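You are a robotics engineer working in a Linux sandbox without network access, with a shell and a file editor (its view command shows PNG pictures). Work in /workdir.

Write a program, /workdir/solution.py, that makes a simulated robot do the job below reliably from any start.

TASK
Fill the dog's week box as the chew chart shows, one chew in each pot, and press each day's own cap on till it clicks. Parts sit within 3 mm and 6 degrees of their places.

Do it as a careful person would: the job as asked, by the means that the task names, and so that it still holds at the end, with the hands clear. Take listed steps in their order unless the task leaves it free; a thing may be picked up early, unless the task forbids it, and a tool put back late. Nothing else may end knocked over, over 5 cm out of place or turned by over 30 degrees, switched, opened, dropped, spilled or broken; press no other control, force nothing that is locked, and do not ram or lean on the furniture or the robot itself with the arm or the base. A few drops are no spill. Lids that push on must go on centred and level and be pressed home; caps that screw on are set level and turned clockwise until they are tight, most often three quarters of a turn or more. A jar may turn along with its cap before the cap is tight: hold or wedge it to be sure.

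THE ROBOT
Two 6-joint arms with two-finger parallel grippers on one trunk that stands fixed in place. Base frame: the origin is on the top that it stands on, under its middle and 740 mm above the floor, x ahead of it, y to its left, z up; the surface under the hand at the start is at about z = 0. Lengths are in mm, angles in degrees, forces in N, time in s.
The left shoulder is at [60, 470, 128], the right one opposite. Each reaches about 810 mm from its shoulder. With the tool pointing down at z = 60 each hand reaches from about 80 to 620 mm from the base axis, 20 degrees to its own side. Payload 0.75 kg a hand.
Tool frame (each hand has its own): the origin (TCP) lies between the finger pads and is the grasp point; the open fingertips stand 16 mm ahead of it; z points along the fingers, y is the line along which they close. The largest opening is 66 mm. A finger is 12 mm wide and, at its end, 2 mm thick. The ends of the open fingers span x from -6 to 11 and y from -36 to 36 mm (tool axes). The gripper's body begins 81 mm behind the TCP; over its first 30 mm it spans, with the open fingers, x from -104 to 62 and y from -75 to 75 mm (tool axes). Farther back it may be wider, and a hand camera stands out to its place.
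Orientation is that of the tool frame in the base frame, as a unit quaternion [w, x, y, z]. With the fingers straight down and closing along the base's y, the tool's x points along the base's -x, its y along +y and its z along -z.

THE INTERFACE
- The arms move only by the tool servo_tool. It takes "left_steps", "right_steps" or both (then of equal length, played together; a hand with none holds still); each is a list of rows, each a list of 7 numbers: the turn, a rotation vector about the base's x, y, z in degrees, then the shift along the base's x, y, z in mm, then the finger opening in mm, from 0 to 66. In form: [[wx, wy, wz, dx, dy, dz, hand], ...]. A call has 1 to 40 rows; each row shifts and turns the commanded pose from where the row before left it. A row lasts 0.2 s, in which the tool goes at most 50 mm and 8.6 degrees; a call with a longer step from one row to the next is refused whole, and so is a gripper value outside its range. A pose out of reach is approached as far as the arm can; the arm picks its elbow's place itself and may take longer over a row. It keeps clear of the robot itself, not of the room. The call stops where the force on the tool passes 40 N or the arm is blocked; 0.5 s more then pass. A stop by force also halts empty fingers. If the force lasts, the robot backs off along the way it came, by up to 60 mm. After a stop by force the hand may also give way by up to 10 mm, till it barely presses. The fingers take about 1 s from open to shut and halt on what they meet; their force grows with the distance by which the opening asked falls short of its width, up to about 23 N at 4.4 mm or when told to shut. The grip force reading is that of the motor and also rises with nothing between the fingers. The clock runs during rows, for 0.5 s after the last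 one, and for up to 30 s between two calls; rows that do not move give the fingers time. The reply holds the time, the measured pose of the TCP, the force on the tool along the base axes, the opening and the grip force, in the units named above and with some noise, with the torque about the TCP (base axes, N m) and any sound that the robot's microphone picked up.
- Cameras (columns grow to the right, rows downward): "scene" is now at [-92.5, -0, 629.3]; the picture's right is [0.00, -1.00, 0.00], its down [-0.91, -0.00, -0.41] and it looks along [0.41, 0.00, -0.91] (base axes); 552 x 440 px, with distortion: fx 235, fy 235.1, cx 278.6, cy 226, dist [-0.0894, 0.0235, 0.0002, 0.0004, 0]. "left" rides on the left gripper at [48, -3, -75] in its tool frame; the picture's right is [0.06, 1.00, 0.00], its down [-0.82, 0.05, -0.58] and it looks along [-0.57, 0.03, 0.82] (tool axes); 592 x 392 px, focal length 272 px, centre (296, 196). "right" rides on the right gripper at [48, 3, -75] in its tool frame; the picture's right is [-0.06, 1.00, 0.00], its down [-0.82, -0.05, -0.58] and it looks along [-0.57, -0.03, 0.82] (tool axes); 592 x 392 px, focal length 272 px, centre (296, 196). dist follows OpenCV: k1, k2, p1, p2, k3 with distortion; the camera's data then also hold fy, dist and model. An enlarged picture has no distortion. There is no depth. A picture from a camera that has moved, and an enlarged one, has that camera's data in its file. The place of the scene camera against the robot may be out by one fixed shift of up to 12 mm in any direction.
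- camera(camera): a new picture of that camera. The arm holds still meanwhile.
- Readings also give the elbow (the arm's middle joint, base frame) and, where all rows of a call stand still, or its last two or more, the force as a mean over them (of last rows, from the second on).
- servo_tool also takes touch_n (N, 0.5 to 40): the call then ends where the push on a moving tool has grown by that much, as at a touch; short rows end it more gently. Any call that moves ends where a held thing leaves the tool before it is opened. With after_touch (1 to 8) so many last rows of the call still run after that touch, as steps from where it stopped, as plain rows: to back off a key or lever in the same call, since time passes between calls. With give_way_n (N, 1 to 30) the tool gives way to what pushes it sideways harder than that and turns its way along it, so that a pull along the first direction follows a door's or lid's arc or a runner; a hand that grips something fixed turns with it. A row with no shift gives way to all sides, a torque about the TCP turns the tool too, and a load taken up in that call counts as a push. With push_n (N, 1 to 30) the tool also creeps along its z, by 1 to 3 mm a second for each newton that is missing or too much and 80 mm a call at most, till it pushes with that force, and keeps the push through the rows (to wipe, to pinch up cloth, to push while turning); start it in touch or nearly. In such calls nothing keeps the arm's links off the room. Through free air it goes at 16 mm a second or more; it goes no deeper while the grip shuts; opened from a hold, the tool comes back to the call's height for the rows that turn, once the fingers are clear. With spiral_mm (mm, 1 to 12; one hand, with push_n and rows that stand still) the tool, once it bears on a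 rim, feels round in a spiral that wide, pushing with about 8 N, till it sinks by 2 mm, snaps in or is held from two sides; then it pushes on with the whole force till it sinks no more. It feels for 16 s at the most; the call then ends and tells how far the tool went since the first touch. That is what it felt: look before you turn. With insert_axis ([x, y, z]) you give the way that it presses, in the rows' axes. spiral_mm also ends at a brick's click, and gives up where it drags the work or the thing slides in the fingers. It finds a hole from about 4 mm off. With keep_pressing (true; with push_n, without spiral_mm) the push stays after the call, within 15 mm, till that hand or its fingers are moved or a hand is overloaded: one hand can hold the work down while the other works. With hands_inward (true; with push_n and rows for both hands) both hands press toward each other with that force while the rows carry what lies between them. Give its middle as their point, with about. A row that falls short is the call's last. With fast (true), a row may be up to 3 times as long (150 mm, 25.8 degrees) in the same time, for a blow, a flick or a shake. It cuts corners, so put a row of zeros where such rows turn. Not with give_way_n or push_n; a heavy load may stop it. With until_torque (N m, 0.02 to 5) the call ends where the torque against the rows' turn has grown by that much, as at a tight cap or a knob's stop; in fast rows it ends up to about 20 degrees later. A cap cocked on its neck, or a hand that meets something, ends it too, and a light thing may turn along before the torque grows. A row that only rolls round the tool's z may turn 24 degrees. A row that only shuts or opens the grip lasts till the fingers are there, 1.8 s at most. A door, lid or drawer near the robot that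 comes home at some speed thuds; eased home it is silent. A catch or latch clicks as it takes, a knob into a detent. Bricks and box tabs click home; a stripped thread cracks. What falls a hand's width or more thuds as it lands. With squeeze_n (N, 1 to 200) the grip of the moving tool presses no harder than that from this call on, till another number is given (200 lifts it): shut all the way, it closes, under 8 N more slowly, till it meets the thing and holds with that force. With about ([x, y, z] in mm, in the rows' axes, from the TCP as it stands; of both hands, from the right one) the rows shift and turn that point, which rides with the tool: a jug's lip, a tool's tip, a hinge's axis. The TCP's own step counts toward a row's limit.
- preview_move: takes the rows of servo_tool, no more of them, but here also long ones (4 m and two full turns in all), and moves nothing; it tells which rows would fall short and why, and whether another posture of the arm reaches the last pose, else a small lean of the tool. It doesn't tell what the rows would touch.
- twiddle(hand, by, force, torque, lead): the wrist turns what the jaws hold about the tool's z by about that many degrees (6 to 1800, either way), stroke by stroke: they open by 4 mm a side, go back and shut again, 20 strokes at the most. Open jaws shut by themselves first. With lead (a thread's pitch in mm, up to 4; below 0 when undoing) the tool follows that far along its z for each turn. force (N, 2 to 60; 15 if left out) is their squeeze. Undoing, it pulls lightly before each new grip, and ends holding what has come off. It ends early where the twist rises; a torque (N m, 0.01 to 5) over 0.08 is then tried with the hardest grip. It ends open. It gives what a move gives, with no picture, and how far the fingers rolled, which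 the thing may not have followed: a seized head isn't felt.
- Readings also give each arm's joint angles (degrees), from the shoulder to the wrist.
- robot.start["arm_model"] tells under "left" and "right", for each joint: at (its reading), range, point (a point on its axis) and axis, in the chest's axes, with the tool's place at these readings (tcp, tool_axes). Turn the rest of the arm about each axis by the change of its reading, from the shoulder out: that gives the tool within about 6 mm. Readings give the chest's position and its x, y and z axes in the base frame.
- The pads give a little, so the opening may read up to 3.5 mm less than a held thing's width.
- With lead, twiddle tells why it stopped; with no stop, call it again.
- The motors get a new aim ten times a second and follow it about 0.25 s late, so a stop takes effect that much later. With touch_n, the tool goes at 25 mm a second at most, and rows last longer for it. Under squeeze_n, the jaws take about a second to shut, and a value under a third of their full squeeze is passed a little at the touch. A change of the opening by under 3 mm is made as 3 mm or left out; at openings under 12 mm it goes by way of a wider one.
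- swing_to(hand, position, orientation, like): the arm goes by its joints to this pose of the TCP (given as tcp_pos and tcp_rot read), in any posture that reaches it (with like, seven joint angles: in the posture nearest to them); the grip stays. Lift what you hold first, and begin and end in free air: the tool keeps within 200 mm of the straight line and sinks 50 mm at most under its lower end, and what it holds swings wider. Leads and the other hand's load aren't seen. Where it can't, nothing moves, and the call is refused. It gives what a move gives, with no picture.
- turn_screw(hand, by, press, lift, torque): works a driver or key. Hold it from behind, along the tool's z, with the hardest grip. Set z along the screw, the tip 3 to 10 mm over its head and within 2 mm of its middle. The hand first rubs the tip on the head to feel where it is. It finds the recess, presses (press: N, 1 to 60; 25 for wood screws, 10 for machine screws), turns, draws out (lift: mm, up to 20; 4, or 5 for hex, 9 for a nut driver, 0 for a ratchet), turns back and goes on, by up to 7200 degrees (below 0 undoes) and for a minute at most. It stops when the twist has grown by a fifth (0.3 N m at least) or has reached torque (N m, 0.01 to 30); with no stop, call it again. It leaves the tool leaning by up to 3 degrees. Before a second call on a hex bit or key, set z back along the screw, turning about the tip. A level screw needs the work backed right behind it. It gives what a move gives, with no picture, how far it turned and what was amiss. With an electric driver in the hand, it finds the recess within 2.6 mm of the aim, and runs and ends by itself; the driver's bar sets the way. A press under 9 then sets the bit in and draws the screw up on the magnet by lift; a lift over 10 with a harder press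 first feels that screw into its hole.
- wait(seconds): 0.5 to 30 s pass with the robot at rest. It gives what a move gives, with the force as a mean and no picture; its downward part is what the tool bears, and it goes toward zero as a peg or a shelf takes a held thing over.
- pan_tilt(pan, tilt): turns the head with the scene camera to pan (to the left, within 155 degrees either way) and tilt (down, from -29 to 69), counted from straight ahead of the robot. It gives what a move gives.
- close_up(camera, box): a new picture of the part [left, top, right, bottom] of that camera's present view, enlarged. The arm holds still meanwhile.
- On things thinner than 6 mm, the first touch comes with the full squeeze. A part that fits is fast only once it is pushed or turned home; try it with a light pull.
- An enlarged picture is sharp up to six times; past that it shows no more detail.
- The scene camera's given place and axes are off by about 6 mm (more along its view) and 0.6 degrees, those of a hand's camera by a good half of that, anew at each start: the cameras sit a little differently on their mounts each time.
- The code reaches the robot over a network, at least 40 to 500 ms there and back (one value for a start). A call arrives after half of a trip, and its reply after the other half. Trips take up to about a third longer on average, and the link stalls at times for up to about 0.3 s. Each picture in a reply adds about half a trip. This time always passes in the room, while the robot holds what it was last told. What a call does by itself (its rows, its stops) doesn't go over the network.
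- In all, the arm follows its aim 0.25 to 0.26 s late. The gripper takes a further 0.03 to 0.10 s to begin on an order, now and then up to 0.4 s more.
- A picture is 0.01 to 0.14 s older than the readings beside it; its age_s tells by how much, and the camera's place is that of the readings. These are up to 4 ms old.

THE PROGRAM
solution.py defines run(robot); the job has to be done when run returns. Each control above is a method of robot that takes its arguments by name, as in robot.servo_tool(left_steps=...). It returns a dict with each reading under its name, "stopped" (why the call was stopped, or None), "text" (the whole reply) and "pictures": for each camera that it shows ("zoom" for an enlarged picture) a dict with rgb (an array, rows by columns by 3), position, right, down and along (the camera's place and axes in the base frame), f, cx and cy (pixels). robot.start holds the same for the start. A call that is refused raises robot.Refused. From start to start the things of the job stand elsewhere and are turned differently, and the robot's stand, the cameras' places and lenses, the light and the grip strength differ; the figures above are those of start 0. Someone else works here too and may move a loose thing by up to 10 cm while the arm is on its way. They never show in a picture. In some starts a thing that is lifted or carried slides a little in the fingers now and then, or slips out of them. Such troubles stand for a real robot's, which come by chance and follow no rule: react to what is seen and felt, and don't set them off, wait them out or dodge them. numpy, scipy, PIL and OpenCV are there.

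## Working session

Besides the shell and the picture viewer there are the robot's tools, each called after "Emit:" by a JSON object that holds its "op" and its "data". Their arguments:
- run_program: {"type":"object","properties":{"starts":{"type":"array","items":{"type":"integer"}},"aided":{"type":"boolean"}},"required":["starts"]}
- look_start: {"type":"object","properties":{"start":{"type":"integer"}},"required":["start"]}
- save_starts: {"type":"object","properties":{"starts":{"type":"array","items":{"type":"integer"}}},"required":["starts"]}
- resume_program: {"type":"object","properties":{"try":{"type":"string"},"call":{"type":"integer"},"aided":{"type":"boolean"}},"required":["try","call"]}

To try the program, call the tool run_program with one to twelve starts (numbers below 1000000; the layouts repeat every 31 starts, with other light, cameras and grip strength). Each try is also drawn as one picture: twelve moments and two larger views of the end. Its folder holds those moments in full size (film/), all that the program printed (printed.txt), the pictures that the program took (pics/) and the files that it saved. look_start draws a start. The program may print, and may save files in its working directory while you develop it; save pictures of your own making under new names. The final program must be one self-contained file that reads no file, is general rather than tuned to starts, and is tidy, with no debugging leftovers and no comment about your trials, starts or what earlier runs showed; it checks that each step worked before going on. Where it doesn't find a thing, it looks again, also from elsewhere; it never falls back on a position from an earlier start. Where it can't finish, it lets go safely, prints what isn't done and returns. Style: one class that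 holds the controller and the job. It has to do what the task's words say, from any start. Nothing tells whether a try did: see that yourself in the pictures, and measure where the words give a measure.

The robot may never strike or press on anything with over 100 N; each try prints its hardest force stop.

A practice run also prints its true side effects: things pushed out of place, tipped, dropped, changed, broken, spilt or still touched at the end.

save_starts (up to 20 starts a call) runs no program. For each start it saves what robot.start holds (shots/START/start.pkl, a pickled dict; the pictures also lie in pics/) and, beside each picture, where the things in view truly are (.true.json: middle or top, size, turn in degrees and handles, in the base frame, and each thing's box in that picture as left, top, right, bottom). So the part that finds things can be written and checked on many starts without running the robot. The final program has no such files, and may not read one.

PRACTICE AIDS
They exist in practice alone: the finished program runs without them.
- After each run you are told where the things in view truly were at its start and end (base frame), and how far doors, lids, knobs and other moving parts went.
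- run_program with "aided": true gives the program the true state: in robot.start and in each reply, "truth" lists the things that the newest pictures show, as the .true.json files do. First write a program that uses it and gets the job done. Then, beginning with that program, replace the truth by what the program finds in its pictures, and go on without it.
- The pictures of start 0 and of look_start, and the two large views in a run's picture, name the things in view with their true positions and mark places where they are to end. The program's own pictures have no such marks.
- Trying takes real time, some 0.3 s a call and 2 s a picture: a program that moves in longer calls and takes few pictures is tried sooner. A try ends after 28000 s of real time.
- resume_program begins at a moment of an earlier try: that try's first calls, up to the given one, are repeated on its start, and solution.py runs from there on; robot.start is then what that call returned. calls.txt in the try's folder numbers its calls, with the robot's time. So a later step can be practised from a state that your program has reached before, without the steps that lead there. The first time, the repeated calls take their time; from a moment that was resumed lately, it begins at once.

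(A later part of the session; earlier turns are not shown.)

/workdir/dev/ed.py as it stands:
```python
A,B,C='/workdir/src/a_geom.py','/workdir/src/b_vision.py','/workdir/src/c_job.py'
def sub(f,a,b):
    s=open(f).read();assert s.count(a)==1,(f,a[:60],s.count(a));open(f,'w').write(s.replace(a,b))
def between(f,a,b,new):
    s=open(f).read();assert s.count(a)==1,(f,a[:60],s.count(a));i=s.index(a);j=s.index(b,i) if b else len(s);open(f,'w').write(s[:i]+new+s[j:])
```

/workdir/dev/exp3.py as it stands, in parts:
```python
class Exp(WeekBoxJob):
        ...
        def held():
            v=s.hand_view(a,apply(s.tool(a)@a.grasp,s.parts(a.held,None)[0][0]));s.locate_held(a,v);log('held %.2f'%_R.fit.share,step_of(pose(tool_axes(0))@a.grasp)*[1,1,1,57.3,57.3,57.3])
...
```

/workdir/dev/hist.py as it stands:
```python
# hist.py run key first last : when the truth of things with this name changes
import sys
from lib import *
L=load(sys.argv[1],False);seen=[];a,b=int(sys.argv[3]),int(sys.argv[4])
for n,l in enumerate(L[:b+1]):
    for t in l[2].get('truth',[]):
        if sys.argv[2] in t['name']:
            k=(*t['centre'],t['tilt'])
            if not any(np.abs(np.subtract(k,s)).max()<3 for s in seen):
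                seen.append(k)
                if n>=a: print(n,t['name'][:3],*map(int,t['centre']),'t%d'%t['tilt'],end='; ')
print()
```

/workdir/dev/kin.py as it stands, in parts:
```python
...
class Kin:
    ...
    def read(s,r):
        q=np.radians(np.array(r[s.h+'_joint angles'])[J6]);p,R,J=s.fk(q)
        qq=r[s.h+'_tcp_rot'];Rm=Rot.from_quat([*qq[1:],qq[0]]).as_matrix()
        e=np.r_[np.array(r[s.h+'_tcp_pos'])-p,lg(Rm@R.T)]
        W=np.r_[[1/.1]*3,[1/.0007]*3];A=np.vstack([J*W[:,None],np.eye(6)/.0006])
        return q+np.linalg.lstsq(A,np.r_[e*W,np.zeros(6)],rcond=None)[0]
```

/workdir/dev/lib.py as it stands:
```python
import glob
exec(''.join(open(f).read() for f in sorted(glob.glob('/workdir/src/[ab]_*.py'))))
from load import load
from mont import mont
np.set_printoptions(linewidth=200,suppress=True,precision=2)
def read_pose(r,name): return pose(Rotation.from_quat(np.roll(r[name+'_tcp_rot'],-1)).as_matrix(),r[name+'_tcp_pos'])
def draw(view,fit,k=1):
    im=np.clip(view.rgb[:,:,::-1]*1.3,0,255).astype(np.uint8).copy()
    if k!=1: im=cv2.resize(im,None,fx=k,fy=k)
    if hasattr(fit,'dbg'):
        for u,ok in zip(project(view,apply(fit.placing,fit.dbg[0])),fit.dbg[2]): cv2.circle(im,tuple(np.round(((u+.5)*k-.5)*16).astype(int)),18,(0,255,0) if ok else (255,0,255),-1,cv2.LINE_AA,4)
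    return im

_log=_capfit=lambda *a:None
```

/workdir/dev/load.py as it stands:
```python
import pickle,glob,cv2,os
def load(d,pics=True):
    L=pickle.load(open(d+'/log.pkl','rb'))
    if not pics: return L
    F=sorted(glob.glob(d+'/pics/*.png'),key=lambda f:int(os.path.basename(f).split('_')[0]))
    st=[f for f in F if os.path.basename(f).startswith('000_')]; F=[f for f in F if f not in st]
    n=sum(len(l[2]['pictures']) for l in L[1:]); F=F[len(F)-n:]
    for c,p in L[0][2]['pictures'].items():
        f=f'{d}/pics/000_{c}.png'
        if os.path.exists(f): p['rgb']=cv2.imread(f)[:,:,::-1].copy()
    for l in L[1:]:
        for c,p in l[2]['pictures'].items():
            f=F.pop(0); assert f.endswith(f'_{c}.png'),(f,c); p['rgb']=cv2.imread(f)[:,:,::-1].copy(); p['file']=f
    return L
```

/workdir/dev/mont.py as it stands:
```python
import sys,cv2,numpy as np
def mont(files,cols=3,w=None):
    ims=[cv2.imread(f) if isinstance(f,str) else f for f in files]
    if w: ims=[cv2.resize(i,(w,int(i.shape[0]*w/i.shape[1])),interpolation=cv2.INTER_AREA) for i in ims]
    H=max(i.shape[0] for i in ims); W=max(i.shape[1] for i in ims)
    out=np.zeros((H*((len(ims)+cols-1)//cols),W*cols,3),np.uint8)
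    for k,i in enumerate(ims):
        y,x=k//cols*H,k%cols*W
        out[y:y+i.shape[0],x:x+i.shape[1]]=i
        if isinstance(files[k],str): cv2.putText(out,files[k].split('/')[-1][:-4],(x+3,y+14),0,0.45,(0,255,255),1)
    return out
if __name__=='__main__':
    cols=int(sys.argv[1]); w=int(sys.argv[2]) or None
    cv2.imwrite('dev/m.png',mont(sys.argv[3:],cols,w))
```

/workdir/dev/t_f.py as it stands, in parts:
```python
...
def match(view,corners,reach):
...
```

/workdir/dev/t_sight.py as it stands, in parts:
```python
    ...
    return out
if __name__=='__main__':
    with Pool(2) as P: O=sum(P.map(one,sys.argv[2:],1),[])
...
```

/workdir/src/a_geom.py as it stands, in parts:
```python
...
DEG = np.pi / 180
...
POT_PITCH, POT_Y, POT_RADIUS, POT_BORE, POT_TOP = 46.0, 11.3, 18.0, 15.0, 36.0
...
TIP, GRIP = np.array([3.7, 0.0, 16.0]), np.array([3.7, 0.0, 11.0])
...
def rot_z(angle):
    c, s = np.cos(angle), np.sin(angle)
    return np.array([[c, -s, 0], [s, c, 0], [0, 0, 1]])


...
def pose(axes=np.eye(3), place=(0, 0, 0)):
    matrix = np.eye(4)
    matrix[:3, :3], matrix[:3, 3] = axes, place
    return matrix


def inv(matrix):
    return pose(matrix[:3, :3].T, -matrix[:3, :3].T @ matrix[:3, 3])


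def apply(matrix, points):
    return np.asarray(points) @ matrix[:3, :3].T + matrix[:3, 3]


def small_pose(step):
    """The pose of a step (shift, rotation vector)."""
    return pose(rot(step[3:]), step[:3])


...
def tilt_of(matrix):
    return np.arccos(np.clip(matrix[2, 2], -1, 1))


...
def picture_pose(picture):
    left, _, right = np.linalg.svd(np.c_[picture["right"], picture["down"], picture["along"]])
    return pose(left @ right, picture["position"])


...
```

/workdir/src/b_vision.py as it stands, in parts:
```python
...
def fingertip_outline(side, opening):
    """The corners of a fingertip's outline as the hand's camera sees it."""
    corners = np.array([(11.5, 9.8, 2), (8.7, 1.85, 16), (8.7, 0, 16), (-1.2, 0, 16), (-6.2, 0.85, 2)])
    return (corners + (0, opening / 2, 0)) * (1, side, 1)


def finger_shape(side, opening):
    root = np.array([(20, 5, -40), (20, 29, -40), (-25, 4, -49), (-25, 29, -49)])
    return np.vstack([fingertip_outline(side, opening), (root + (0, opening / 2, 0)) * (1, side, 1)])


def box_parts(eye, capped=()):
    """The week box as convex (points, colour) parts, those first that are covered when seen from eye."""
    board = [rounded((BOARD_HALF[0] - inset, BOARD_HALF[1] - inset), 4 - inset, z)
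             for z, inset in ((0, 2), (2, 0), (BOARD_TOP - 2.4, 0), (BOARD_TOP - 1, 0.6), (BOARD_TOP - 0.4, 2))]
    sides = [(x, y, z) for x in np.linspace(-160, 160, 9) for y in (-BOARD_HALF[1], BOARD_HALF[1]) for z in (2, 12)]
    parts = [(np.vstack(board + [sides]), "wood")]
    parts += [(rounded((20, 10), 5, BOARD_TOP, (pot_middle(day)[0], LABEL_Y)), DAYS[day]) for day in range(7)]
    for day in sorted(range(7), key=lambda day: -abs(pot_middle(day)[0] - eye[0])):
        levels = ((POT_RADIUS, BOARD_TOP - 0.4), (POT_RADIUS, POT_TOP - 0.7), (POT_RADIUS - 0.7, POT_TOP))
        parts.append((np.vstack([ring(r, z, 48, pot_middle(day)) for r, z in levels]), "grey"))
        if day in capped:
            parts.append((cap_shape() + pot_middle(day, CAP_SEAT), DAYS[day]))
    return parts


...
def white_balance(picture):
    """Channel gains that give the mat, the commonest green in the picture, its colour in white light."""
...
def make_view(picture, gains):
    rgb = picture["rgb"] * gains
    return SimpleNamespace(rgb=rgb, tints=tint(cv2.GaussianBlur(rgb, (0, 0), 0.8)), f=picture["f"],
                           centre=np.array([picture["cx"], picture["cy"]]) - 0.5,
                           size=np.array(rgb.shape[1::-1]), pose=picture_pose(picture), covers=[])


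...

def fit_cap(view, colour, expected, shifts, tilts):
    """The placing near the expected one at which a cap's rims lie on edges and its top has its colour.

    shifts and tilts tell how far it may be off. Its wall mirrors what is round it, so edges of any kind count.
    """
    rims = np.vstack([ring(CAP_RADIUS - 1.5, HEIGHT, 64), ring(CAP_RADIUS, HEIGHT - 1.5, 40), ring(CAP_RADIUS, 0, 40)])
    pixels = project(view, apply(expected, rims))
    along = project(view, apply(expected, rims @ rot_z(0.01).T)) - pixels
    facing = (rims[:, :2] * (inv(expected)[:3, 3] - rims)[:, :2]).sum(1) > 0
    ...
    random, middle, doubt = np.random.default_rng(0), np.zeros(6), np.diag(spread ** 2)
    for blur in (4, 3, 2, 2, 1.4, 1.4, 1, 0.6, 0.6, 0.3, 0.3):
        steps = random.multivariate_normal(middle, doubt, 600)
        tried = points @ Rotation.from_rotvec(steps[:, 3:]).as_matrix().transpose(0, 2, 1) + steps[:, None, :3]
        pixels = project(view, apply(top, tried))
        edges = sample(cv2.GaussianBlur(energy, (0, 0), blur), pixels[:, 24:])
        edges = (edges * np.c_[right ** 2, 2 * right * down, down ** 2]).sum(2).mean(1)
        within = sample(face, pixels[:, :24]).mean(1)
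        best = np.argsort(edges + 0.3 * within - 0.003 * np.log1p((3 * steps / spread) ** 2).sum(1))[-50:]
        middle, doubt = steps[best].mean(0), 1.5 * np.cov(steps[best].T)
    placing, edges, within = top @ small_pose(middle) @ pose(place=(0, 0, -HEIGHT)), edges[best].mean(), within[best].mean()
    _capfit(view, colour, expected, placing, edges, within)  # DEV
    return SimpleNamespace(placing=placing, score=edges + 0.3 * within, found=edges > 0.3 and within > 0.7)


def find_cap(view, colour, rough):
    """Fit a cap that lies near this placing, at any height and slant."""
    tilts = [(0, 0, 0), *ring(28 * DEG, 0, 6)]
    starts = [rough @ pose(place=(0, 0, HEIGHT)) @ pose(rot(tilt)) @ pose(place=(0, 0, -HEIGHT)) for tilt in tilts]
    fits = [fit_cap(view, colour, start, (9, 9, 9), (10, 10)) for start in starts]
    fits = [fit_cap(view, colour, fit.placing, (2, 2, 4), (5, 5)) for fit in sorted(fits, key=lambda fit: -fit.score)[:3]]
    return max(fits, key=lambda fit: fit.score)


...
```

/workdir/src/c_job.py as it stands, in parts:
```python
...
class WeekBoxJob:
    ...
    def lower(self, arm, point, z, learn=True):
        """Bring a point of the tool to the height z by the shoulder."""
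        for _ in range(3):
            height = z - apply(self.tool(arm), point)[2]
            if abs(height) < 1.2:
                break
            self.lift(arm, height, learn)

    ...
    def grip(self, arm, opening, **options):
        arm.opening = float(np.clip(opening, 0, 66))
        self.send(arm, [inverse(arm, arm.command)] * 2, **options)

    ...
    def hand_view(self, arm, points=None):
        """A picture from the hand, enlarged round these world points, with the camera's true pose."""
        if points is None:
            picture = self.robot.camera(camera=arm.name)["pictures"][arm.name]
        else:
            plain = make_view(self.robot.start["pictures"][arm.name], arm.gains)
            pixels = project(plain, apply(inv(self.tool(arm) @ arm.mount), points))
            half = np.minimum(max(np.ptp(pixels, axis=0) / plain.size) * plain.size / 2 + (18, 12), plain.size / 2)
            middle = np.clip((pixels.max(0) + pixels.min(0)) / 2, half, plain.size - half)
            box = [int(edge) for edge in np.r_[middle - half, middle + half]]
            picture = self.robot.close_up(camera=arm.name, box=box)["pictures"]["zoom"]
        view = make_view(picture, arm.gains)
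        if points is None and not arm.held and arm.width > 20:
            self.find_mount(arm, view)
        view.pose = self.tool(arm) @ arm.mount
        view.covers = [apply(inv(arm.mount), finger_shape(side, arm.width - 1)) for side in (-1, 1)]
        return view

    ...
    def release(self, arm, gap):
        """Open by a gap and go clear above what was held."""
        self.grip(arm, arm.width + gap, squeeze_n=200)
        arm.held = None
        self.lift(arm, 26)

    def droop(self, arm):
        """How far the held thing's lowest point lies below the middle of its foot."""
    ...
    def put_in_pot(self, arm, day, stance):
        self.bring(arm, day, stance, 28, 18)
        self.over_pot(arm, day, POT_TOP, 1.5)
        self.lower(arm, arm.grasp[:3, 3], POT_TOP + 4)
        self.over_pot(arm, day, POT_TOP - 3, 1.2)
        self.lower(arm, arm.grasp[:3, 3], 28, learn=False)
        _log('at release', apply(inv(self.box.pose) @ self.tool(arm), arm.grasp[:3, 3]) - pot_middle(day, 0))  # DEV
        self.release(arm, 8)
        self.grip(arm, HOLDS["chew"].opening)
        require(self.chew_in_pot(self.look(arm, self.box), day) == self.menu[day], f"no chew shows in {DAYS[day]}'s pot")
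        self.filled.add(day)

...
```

View /workdir/dev/m.png

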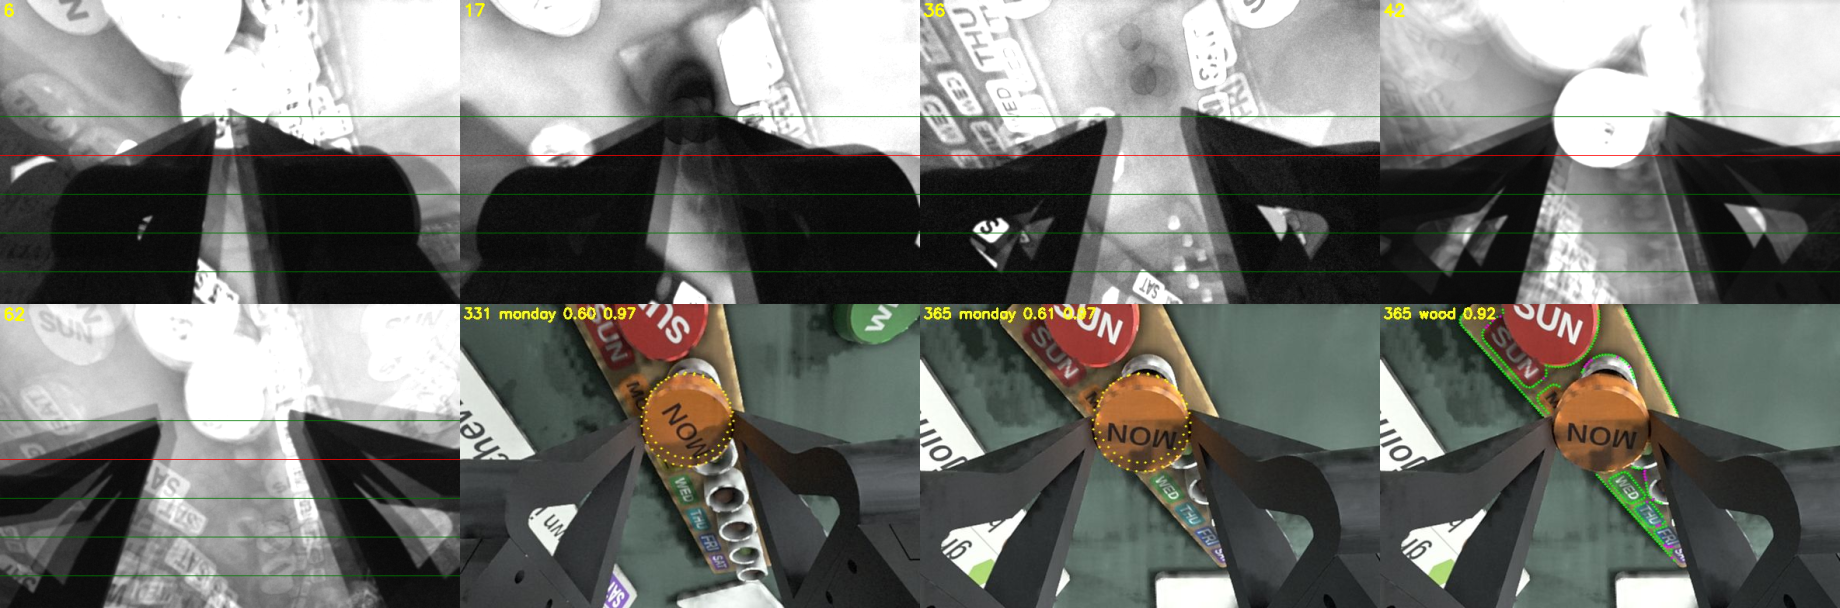

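```bash
cd /workdir && python3 - <<'E'
import sys;sys.path.insert(0,'dev')
from ed import *
between(B,"def finger_shape(","def box_parts(",'''def finger_shapes(side, opening):
    """A finger and the links beside it."""
    root, links = (np.array([(x, y + opening / 2, z) for x, z in ((near, -40), (-25, -49)) for y in ys]) * (1, side, 1)
                   for near, ys in ((20, (5, 29)), (25, (20, 70))))
    return np.vstack([fingertip_outline(side, opening), root]), links


''')
sub(C,"[apply(inv(arm.mount), finger_shape(side, arm.width - 1)) for side in (-1, 1)]","[apply(inv(arm.mount), shape) for side in (-1, 1) for shape in finger_shapes(side, arm.width - 1)]")
sub(C,'''        self.grip(arm, arm.width + gap, squeeze_n=200)
        arm.held = None
''','''        self.grip(arm, arm.width + gap, squeeze_n=200)
        if arm.width < arm.opening - 1.5:
            self.grip(arm, arm.width - 3)
        arm.held = None
''')
sub(C,'''"""Open by a gap and go clear above what was held."""''','''"""Open by a gap, but not so far that the fingers jam, and go clear above what was held."""''')
sub(C,'''        self.lower(arm, arm.grasp[:3, 3], 28, learn=False)
''','''        self.lower(arm, TIP, POT_TOP + 2.5, learn=False)
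''')
sub(C,"        self.release(arm, 8)\n","        self.release(arm, 5)\n")
E
cat > dev/mk_held.py <<'E'
# caches the held-cap looks: picture, expected placing by a replay of the log's fits, true tilt
import sys,re,pickle
from lib import *
out=[]
for d in sys.argv[1:]:
    L=load(d,False);F=pickle.load(open(d+'/fits.pkl','rb'));N={}
    for l in open(d+'/dev.txt'):
        m=re.match(r'\[(\d+)\] capfit (\w+) (\S+) (\S+) moved \[(.*)\] (\S+)',l)
        if m: N.setdefault(int(m[1]),(m[2],float(m[3]),float(m[6])))
    LL=None
    for n,vp,colour,args,fit in F:
        if colour!='wood' or n not in N or len(args[3])<3 or out and out[-1]['id']==(d,n): continue
        LL=LL or load(d);c=N[n][0];t=[t for t in L[n][2]['truth'] if t['name']==c+' cap'];b=[t for t in L[n][2]['truth'] if t['name']=='week box']
        if not t or not b: continue
        arm=L[n][1]['camera'];p=LL[n][2]['pictures'][arm];r=[l[2] for l in L[:n] if l[0]=='servo_tool'][-1]
        rel=apply(inv(pose(rot_z(b[0]['yaw']*DEG),[*b[0]['centre'][:2],0])),t[0]['centre'])
        out.append(dict(id=(d,n),colour=c,file=p['file'],pic={k:v for k,v in p.items() if k!='rgb'},gains=white_balance(LL[0][2]['pictures'][arm]),covers=args[3][:2],box=fit.placing,rel=rel,tilt=t[0]['tilt'],old=N[n],tool=inv(picture_pose(p))@read_pose(r,arm)))
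pickle.dump(out,open('dev/held.pkl','wb'));print(len(out),[(o['id'][0][9:],o['id'][1],o['colour'][:3],o['old'][2],o['tilt']) for o in out if o['old'][2]>4])
E
python3 dev/mk_held.py runs/017*
```

```text
580 [('start36', 331, 'mon', 17.22, 1), ('start46', 437, 'tue', 8.91, 1), ('start46', 482, 'wed', 5.36, 1), ('start57', 365, 'mon', 18.21, 1), ('start57', 442, 'tue', 4.93, 4)]
```

```bash
cd /workdir && cat > dev/t_held.py <<'E'
import sys,pickle,inspect,re
from lib import *
import lib
from multiprocessing import Pool
H=pickle.load(open('dev/held.pkl','rb'));_capfit=lambda *a:None
H=[h for i,h in enumerate(H) if i==0 or h['colour']!=H[i-1]['colour'] or h['old'][2]>4 or i%5==0]
src=open('src/b_vision.py').read();src=src[src.index('def fit_cap('):src.index('def find_cap(')]
def one(a):
    h,k=a;v=make_view(dict(h['pic'],rgb=cv2.imread(h['file'])[:,:,::-1]),h['gains']);v.covers=h['covers'];R=np.random.default_rng(h['id'][1])
    y=h['box'][:3,:3].T@h['tool'][:3,1];true=h['box']@pose(rot_z(np.arctan2(y[1],y[0])-np.pi/2),h['rel']-(0,0,8));out=[]
    for _ in range(2):
        f=FIT[k](v,h['colour'],true@small_pose(R.normal(0,1,6)*np.r_[1.2,.5,1.2,.7*DEG,2*DEG,0]),(3.5,.8,3.5),(1.2,4));d=inv(true)@f.placing
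        out.append([*d[:3,3],tilt_of(d)/DEG-h['tilt'],f.found,f.score])
    return out
FIT={}
for k in eval(sys.argv[1]):
    s=src.replace('-0.003 *','').replace("np.log1p((3 * steps / spread) ** 2).sum(1))",f"np.log1p((3 * steps / spread) ** 2).sum(1) - {k} * ((steps / spread)[:, 3:5] ** 2).sum(1))");exec(s);FIT[k]=fit_cap
if __name__=='__main__':
    with Pool(2) as P:
        for k in FIT:
            O=np.array(P.map(one,[(h,k) for h in H]));o=O.reshape(-1,6)
            print(k,len(o),'mean',o[:,:4].mean(0),'sd',o[:,:4].std(0),'tilt>4',(o[:,3]>4).sum(),'>8',(o[:,3]>8).sum(),'lost',(o[:,4]==0).sum(),[(h['id'][0][14:],h['id'][1],int(x[:,3].max())) for h,x in zip(H,O) if x[:,3].max()>5][:8])
E
time python3 dev/t_held.py "(0,0.004,0.008,0.016)"
```

```text
0 344 mean [-0.22 -0.1   1.05  0.54] sd [0.59 1.22 0.65 2.98] tilt>4 14 >8 11 lost 0 [('36', 331, 16), ('38', 421, 20), ('42', 655, 6), ('44', 440, 14), ('46', 437, 8), ('46', 482, 5), ('53', 658, 15), ('57', 365, 17)]
0.004 344 mean [-0.21 -0.12  0.98  0.04] sd [0.59 1.25 0.59 1.14] tilt>4 5 >8 1 lost 0 [('42', 655, 6), ('46', 437, 8), ('46', 482, 5)]
0.008 344 mean [-0.21 -0.12  0.97 -0.02] sd [0.6  1.26 0.59 1.02] tilt>4 2 >8 1 lost 0 [('46', 437, 8)]
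0.016 344 mean [-0.23 -0.12  0.96 -0.03] sd [0.62 1.26 0.68 0.95] tilt>4 2 >8 0 lost 0 [('46', 437, 5)]
real	1m56.294s
user	3m18.294s
sys	0m16.532s
```

```bash
cd /workdir && python3 - <<'E'
import sys;sys.path.insert(0,'dev')
from ed import *
sub(B,'''        best = np.argsort(edges + 0.3 * within - 0.003 * np.log1p((3 * steps / spread) ** 2).sum(1))[-50:]
''','''        unlikely = 0.003 * np.log1p((3 * steps / spread) ** 2).sum(1) + 0.008 * ((steps / spread)[:, 3:5] ** 2).sum(1)
        best = np.argsort(edges + 0.3 * within - unlikely)[-50:]
''')
E
cd dev; python3 hist.py ../runs/017_start42 joint 170 180;python3 hist.py ../runs/017_start44 joint 183 193; python3 hist.py ../runs/017_start46 flea 38 48; python3 hist.py ../runs/017_start57 joint 190 201; python3 hist.py ../runs/017_start53 tuesday 490 499; cat stats.py | head -30; cd ..; python3 dev/stats.py runs/017* | cut -c1-220
```

```text
178 joi 353 537 12 t0; 
191 joi 212 202 12 t0; 
46 fle 189 107 8 t0; 
199 joi 319 280 12 t0; 
497 tue 174 108 8 t0; 
import sys,re,glob,numpy as np
from collections import Counter
np.set_printoptions(linewidth=200,suppress=True,precision=2)
num=lambda s:[float(x) for x in re.findall(r'-?\d+\.?\d*',s)]
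V={};pots=Counter();pct=lambda a:np.percentile(np.array(a),[0,2,10,50,90,98,100],axis=0).T
for d in sys.argv[1:]:
    snap=[];prev=''
    for l in open(d+'/dev.txt'):
        l=l.split('] ',1)[-1]
        if l.startswith('push') and 'snap' in prev: snap.append(int(num(l)[0]));V.setdefault('snap place',[]).append(num(l)[1:4])
        for k in('at grip','at release','engaged'):
            if l.startswith(k): V.setdefault(k,[]).append(num(l))
        if l.startswith('seat'): V.setdefault('seat',[]).append(num(l)[1:5])
        if l.startswith('scene fit'): V.setdefault(l[:14],[]).append(num(l))
        if l.startswith('fit '): V.setdefault('fit cap' if 'day' in l else l[:8],[]).append(num(l))
        if l.startswith('SURVEY'):
            p=re.search(r'pots (\S+)',l)[1];f=eval(re.search(r'filled (\[.*?\])',l)[1]);c=eval(re.search(r'capped (\[.*?\])',l)[1])
            for i in range(7):
                if i not in c: pots['fjsjjsj'[i] if i in f else '-',p[i]]+=1
        prev=l
    print(d[5:],'snap at',snap)
print(dict(pots))
for k,v in sorted(V.items()):
    P=pct(v);print(k,len(v),' | '.join(' '.join('%.1f'%x if abs(P).max()>1.01 else '%.2f'%x for x in r) for r in P))
017_start33 snap at [20, 12, 8, 20, 16, 12, 28]
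017_start34 snap at [16, 16, 12, 20, 20, 12, 12]
017_start36 snap at [8, 24, 20, 16, 24, 12, 20]
017_start38 snap at [20, 12, 16, 24, 16, 12, 20]
017_start42 snap at [16, 12, 20, 24, 12, 12, 24]
017_start43 snap at [24, 16, 16, 20, 12, 24, 24]
017_start44 snap at [24, 24, 12, 8, 24, 20, 28]
017_start46 snap at [12, 12, 20, 8, 12, 24, 12]
017_start50 snap at [16, 8, 20, 12, 16, 20, 16]
017_start53 snap at [12, 16, 24, 20, 12, 8, 20]
017_start55 snap at [8, 12, 20, 20, 28, 12, 12]
017_start57 snap at [24, 12, 12, 12, 20, 16, 24]
{('-', '-'): 484, ('j', 'j'): 374, ('s', 's'): 185, ('f', 'f'): 110, ('-', 'j'): 2}
at grip 204 -2.5 -1.3 -0.8 0.2 1.3 2.0 2.6 | -3.9 -1.7 -1.1 0.1 1.0 1.5 2.7 | -1.4 -0.7 -0.1 0.6 1.2 1.8 5.2
at release 84 -2.9 -2.4 -1.8 -0.3 0.9 1.3 2.5 | -2.0 -2.0 -1.3 -0.0 1.8 2.2 2.4 | 25.9 26.8 27.4 28.8 30.0 30.9 30.9
engaged 88 -1.3 -1.0 -0.8 -0.2 0.6 0.9 1.6 | -1.0 -1.0 -0.6 0.0 0.6 0.8 0.8 | 30.3 30.4 30.6 31.5 33.8 35.9 37.9 | 0.2 0.2 0.5 1.2 2.0 3.0 5.3
fit cap 203 0.00 0.59 0.76 0.87 0.97 0.99 1.00
fit flea 118 0.00 0.00 0.82 0.98 1.00 1.00 1.00
fit join 360 0.00 0.38 0.75 0.93 1.00 1.00 1.00
fit skin 210 0.32 0.41 0.75 0.96 1.00 1.00 1.00
fit wood 1237 0.12 0.63 0.77 0.89 0.96 0.98 1.00
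scene fit grey 225 0.62 0.62 0.64 0.66 0.69 0.74 0.74
scene fit wood 246 0.20 0.57 0.61 0.75 0.86 0.91 0.92
seat 86 -0.5 -0.5 -0.4 -0.0 0.3 0.6 0.7 | -0.7 -0.6 -0.5 0.1 0.6 0.8 1.0 | -0.8 -0.3 -0.1 0.4 1.1 1.4 1.8 | 0.0 0.1 0.2 0.9 1.7 2.0 2.6
snap place 84 -2.6 -1.6 -0.8 0.2 1.4 2.2 4.0 | -2.0 -1.6 -1.0 0.3 1.2 1.9 2.0 | 44.1 44.3 44.6 45.9 47.2 47.7 47.9
```

```bash
cd /workdir && ls && wc -l src/*.py && cat dev/build.sh
```

```text
__pycache__
dev
pics
runs
shots
solution.py
src
src_v1
src_v2
start0
  204 src/a_geom.py
  498 src/b_vision.py
  866 src/c_job.py
 1568 total
#!/bin/bash
# dev/build.sh [extra dev files]; with none, the final program (lines marked DEV are left out)
cd /workdir
if [ $# -gt 0 ]; then cat src/[a-c]_*.py dev/rec.py "$@" > solution.py
else cat src/[a-c]_*.py | grep -v '# DEV$' > solution.py; fi
python3 -m py_compile solution.py && wc -l solution.py
```

```bash
cd /workdir && cat src/a_geom.py
```

```text
"""Fill the dog's week box as the chew chart shows and press each day's cap on.

Lengths are in mm, angles in radians and poses are 4 x 4 matrices. The world frame is the robot's
base frame with the table top at z = 0.
"""
from collections import Counter
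from functools import lru_cache
from types import SimpleNamespace

import cv2
import numpy as np
from scipy.ndimage import gaussian_filter1d, uniform_filter1d
from scipy.spatial.transform import Rotation

DEG = np.pi / 180
DAYS = ("sunday", "monday", "tuesday", "wednesday", "thursday", "friday", "saturday")
# Each chew's number of sides, its width across them and the radius of its corners.
CHEWS = {"flea": (4, 16.2, 2.5), "joint": (4, 18.0, 9.0), "skin": (6, 17.0, 2.5)}

# The week box in its own frame: x runs from Sunday to Saturday, the labels lie toward -y.
POT_PITCH, POT_Y, POT_RADIUS, POT_BORE, POT_TOP = 46.0, 11.3, 18.0, 15.0, 36.0
BOARD_HALF, BOARD_TOP, LABEL_Y = (170.0, 42.5), 14.4, -26.75
# Caps and chews are equally high; a cap that is on has its lower edge at CAP_SEAT.
HEIGHT, CAP_RADIUS, CAP_SEAT = 16.0, 21.5, 28.0
DISH_HALF, DISH_FLOOR, DISH_TOP = (100.0, 75.0), 4.0, 12.0
CHART_SIZE, CHART_LEAN, CHART_DEPTH = (420.0, 300.0), 30 * DEG, 193.0

# The point between the fingertips and the one at which things are held, in the tool's frame.
TIP, GRIP = np.array([3.7, 0.0, 16.0]), np.array([3.7, 0.0, 11.0])
# For each kind of thing: how high it is gripped, the opening before that, the squeeze and the widths it may read.
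HOLDS = {"chew": SimpleNamespace(height=13.5, opening=36.0, squeeze=3.5, widths=(11, 24)),
         "cap": SimpleNamespace(height=9.5, opening=62.0, squeeze=200, widths=(36, 47))}
CARRY_HEIGHT, LOOK_HEIGHT = 70.0, 85.0
LEANS, YAWS = np.arange(-30, 31, 10) * DEG, np.arange(0, 360, 15) * DEG
# The range in which each joint is used, and the width of the band in which its ends are shunned.
JOINT_RANGE = np.array([[-140, -60, 26, -75, 14, -165], [140, 79, 160, 75, 122, 165]]) * DEG
JOINT_MARGIN = np.array([3, 1.5, 6, 10, 5, 12]) * DEG
# The effort of a pose that just touches something or has a joint at the end of its range.
TOO_TIGHT = 6.0
# For each joint: how far it trails its command, how much that varies, its stiffness and how unsure its reading is.
FRICTION = np.array([0.13, 1.1, 0.45, 0.1, 0.22, 0.15]) * DEG
SCATTER = np.array([0.1, 0.22, 0.27, 0.13, 0.2, 0.15]) * DEG
STIFFNESS = np.array([100, 280, 420, 25, 60, 20]) * 1000.0
JOINT_DOUBT = np.array([1.0, 1.0, 1.2, 3.0, 2.0, 3.0]) * DEG
# The covariance of the errors of the six joint readings and of the scene camera's shift in x and y.
OFFSET_DOUBT = np.diag(np.r_[JOINT_DOUBT, 10, 10] ** 2)

# The mat's colour in white light, and for each other colour its hue (degrees) and least and most saturation.
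MAT = (56, 72, 65)
COLOURS = {
    "grey": (0, -0.04, 0.04), "wood": (66, 0.17, 0.33), "mat": (-176, 0.04, 0.13),
    "sunday": (32, 0.42, 1), "monday": (53, 0.38, 1), "tuesday": (82, 0.29, 1), "wednesday": (147, 0.24, 1),
    "thursday": (-148, 0.23, 1), "friday": (-107, 0.27, 1), "saturday": (-68, 0.19, 1),
    "flea": (32, 0.22, 1), "joint": (50, 0.11, 0.38), "skin": (120, 0.13, 1),
}


# ---------------------------------------------------------------- poses and the arm's geometry

def rot(vector):
    return cv2.Rodrigues(np.array(vector, float))[0]


def rot_y(angle):
    c, s = np.cos(angle), np.sin(angle)
    return np.array([[c, 0, s], [0, 1, 0], [-s, 0, c]])


def rot_z(angle):
    c, s = np.cos(angle), np.sin(angle)
    return np.array([[c, -s, 0], [s, c, 0], [0, 0, 1]])


def turn_of(axes):
    return Rotation.from_matrix(axes).as_rotvec()


def wrap(angle, period=2 * np.pi):
    return (angle + period / 2) % period - period / 2


def pose(axes=np.eye(3), place=(0, 0, 0)):
    matrix = np.eye(4)
    matrix[:3, :3], matrix[:3, 3] = axes, place
    return matrix


def inv(matrix):
    return pose(matrix[:3, :3].T, -matrix[:3, :3].T @ matrix[:3, 3])


def apply(matrix, points):
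    return np.asarray(points) @ matrix[:3, :3].T + matrix[:3, 3]


def small_pose(step):
    """The pose of a step (shift, rotation vector)."""
    return pose(rot(step[3:]), step[:3])


def step_of(matrix):
    return np.r_[matrix[:3, 3], turn_of(matrix[:3, :3])]


def tool_axes(yaw, lean=0.0):
    """Fingers down, the camera looking toward yaw, leaning that way about the closing line."""
    return rot_z(yaw) @ rot_y(np.pi - lean)


def stance_pose(stance):
    """The tool's pose for a stance: the grip point's x, y and z, then the tool's yaw and lean."""
    axes = tool_axes(*stance[3:])
    return pose(axes, stance[:3] - axes @ GRIP)


def stance_of(tool):
    yaw = np.arctan2(-tool[0, 1], tool[1, 1])
    ahead = rot_z(-yaw) @ tool[:3, 2]
    return np.r_[apply(tool, GRIP), yaw, np.arctan2(ahead[0], -ahead[2])]


def at_height(stance, z):
    return np.r_[stance[:2], z, stance[3:]]


def yaw_of(matrix):
    return np.arctan2(matrix[1, 0], matrix[0, 0])


def tilt_of(matrix):
    return np.arccos(np.clip(matrix[2, 2], -1, 1))


def forward(arm, q):
    axes = rot_z(q[0]) @ rot_y(q[1])
    place = arm.shoulder + arm.links[0] * axes[:, 2]
    axes = axes @ rot_y(q[2])
    place = place + arm.links[1] * axes[:, 2]
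    axes = axes @ rot_z(q[3]) @ rot_y(q[4]) @ rot_z(q[5])
    return pose(axes, place + arm.links[2] * axes[:, 2])


def inverse(arm, tool):
    """Waist, shoulder, elbow, forearm roll, wrist and tool roll; out of reach, the elbow is straight."""
    upper, fore, hand = arm.links
    wrist = tool[:3, 3] - hand * tool[:3, 2] - arm.shoulder
    bend = np.arccos(np.clip((wrist @ wrist - upper ** 2 - fore ** 2) / (2 * upper * fore), -1, 1))
    waist = np.arctan2(wrist[1], wrist[0])
    shoulder = np.arctan2(np.hypot(*wrist[:2]), wrist[2]) - np.arctan2(fore * np.sin(bend), upper + fore * np.cos(bend))
    rest = (rot_z(waist) @ rot_y(shoulder + bend)).T @ tool[:3, :3]
    return np.array([waist, shoulder, bend, np.arctan2(rest[1, 2], rest[0, 2]),
                     np.arccos(np.clip(rest[2, 2], -1, 1)), np.arctan2(rest[2, 1], -rest[2, 0])])


def point_slopes(arm, q, point=(0, 0, 0)):
    """The shift of a point of the tool and the tool's turn (base axes) for a unit turn of each joint."""
    here, columns = forward(arm, q), []
    for nudge in np.eye(6) * 1e-4:
        there = forward(arm, q + nudge)
        turn = there[:3, :3] @ here[:3, :3].T
        columns.append([*(apply(there, point) - apply(here, point)), turn[2, 1], turn[0, 2], turn[1, 0]])
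    return np.array(columns).T / 1e-4


def sag(q):
    """What the command must add for the arm's weight."""
    return np.array([0, -2 * DEG * np.sin(q[1]), 0, 0, 0, 0])


def read_pose(reply, name):
    return pose(Rotation.from_quat(np.roll(reply[name + "_tcp_rot"], -1)).as_matrix(), reply[name + "_tcp_pos"])


def picture_pose(picture):
    left, _, right = np.linalg.svd(np.c_[picture["right"], picture["down"], picture["along"]])
    return pose(left @ right, picture["position"])


@lru_cache
def hand_points(opening):
    """Points on the fingers, the way that their tips close, the gripper's body and the wrist, in the tool's frame."""
    fingers = [(x, side * (opening / 2 + y), 16 - back) for back in (0, 5, 10, 17, 27, 42, 65) for side in (-1, 1)
               for x in (-1.2 - 0.36 * back, 3.7, 8.7 + 0.2 * back) for y in (0.06 * back, min(2.5 + 0.44 * back, 29))]
    fingers += [(3.7, side * (opening / 2 - closed), 16) for side in (-1, 1) for closed in (3, 6, 9)]
    body = [(x, y, z) for x in np.linspace(-104, 62, 7) for y in np.linspace(-75, 75, 7) for z in (-81, -111)]
    return np.vstack([fingers, body] + [ring(50, z, 8) for z in (-150, -190, -230)])


def block(place, half, radius, top, margin, slope=0.0):
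    """An obstacle: an upright block with rounded corners round a pose, whose top may rise along its y."""
    return [*place[:2, 3], yaw_of(place), *np.maximum(np.array(half) - radius, 0), radius, top, slope, margin]


def post(place, radius, top, margin):
    return block(pose(place=(*place[:2], 0)), (0, 0), radius, top, margin)


def gaps(points, obstacles):
    """How far each point lies beside each obstacle, and how far above it."""
    x, y, yaw, half_x, half_y, radius, top, slope = obstacles.T[:8, :, None]
    local = (points[:, 0] - x + 1j * (points[:, 1] - y)) * np.exp(-1j * yaw)
    beside = np.hypot(np.maximum(np.abs(local.real) - half_x, 0), np.maximum(np.abs(local.imag) - half_y, 0)) - radius
    return beside, (points[:, 2] - top - slope * local.imag) / np.hypot(1, slope)
```

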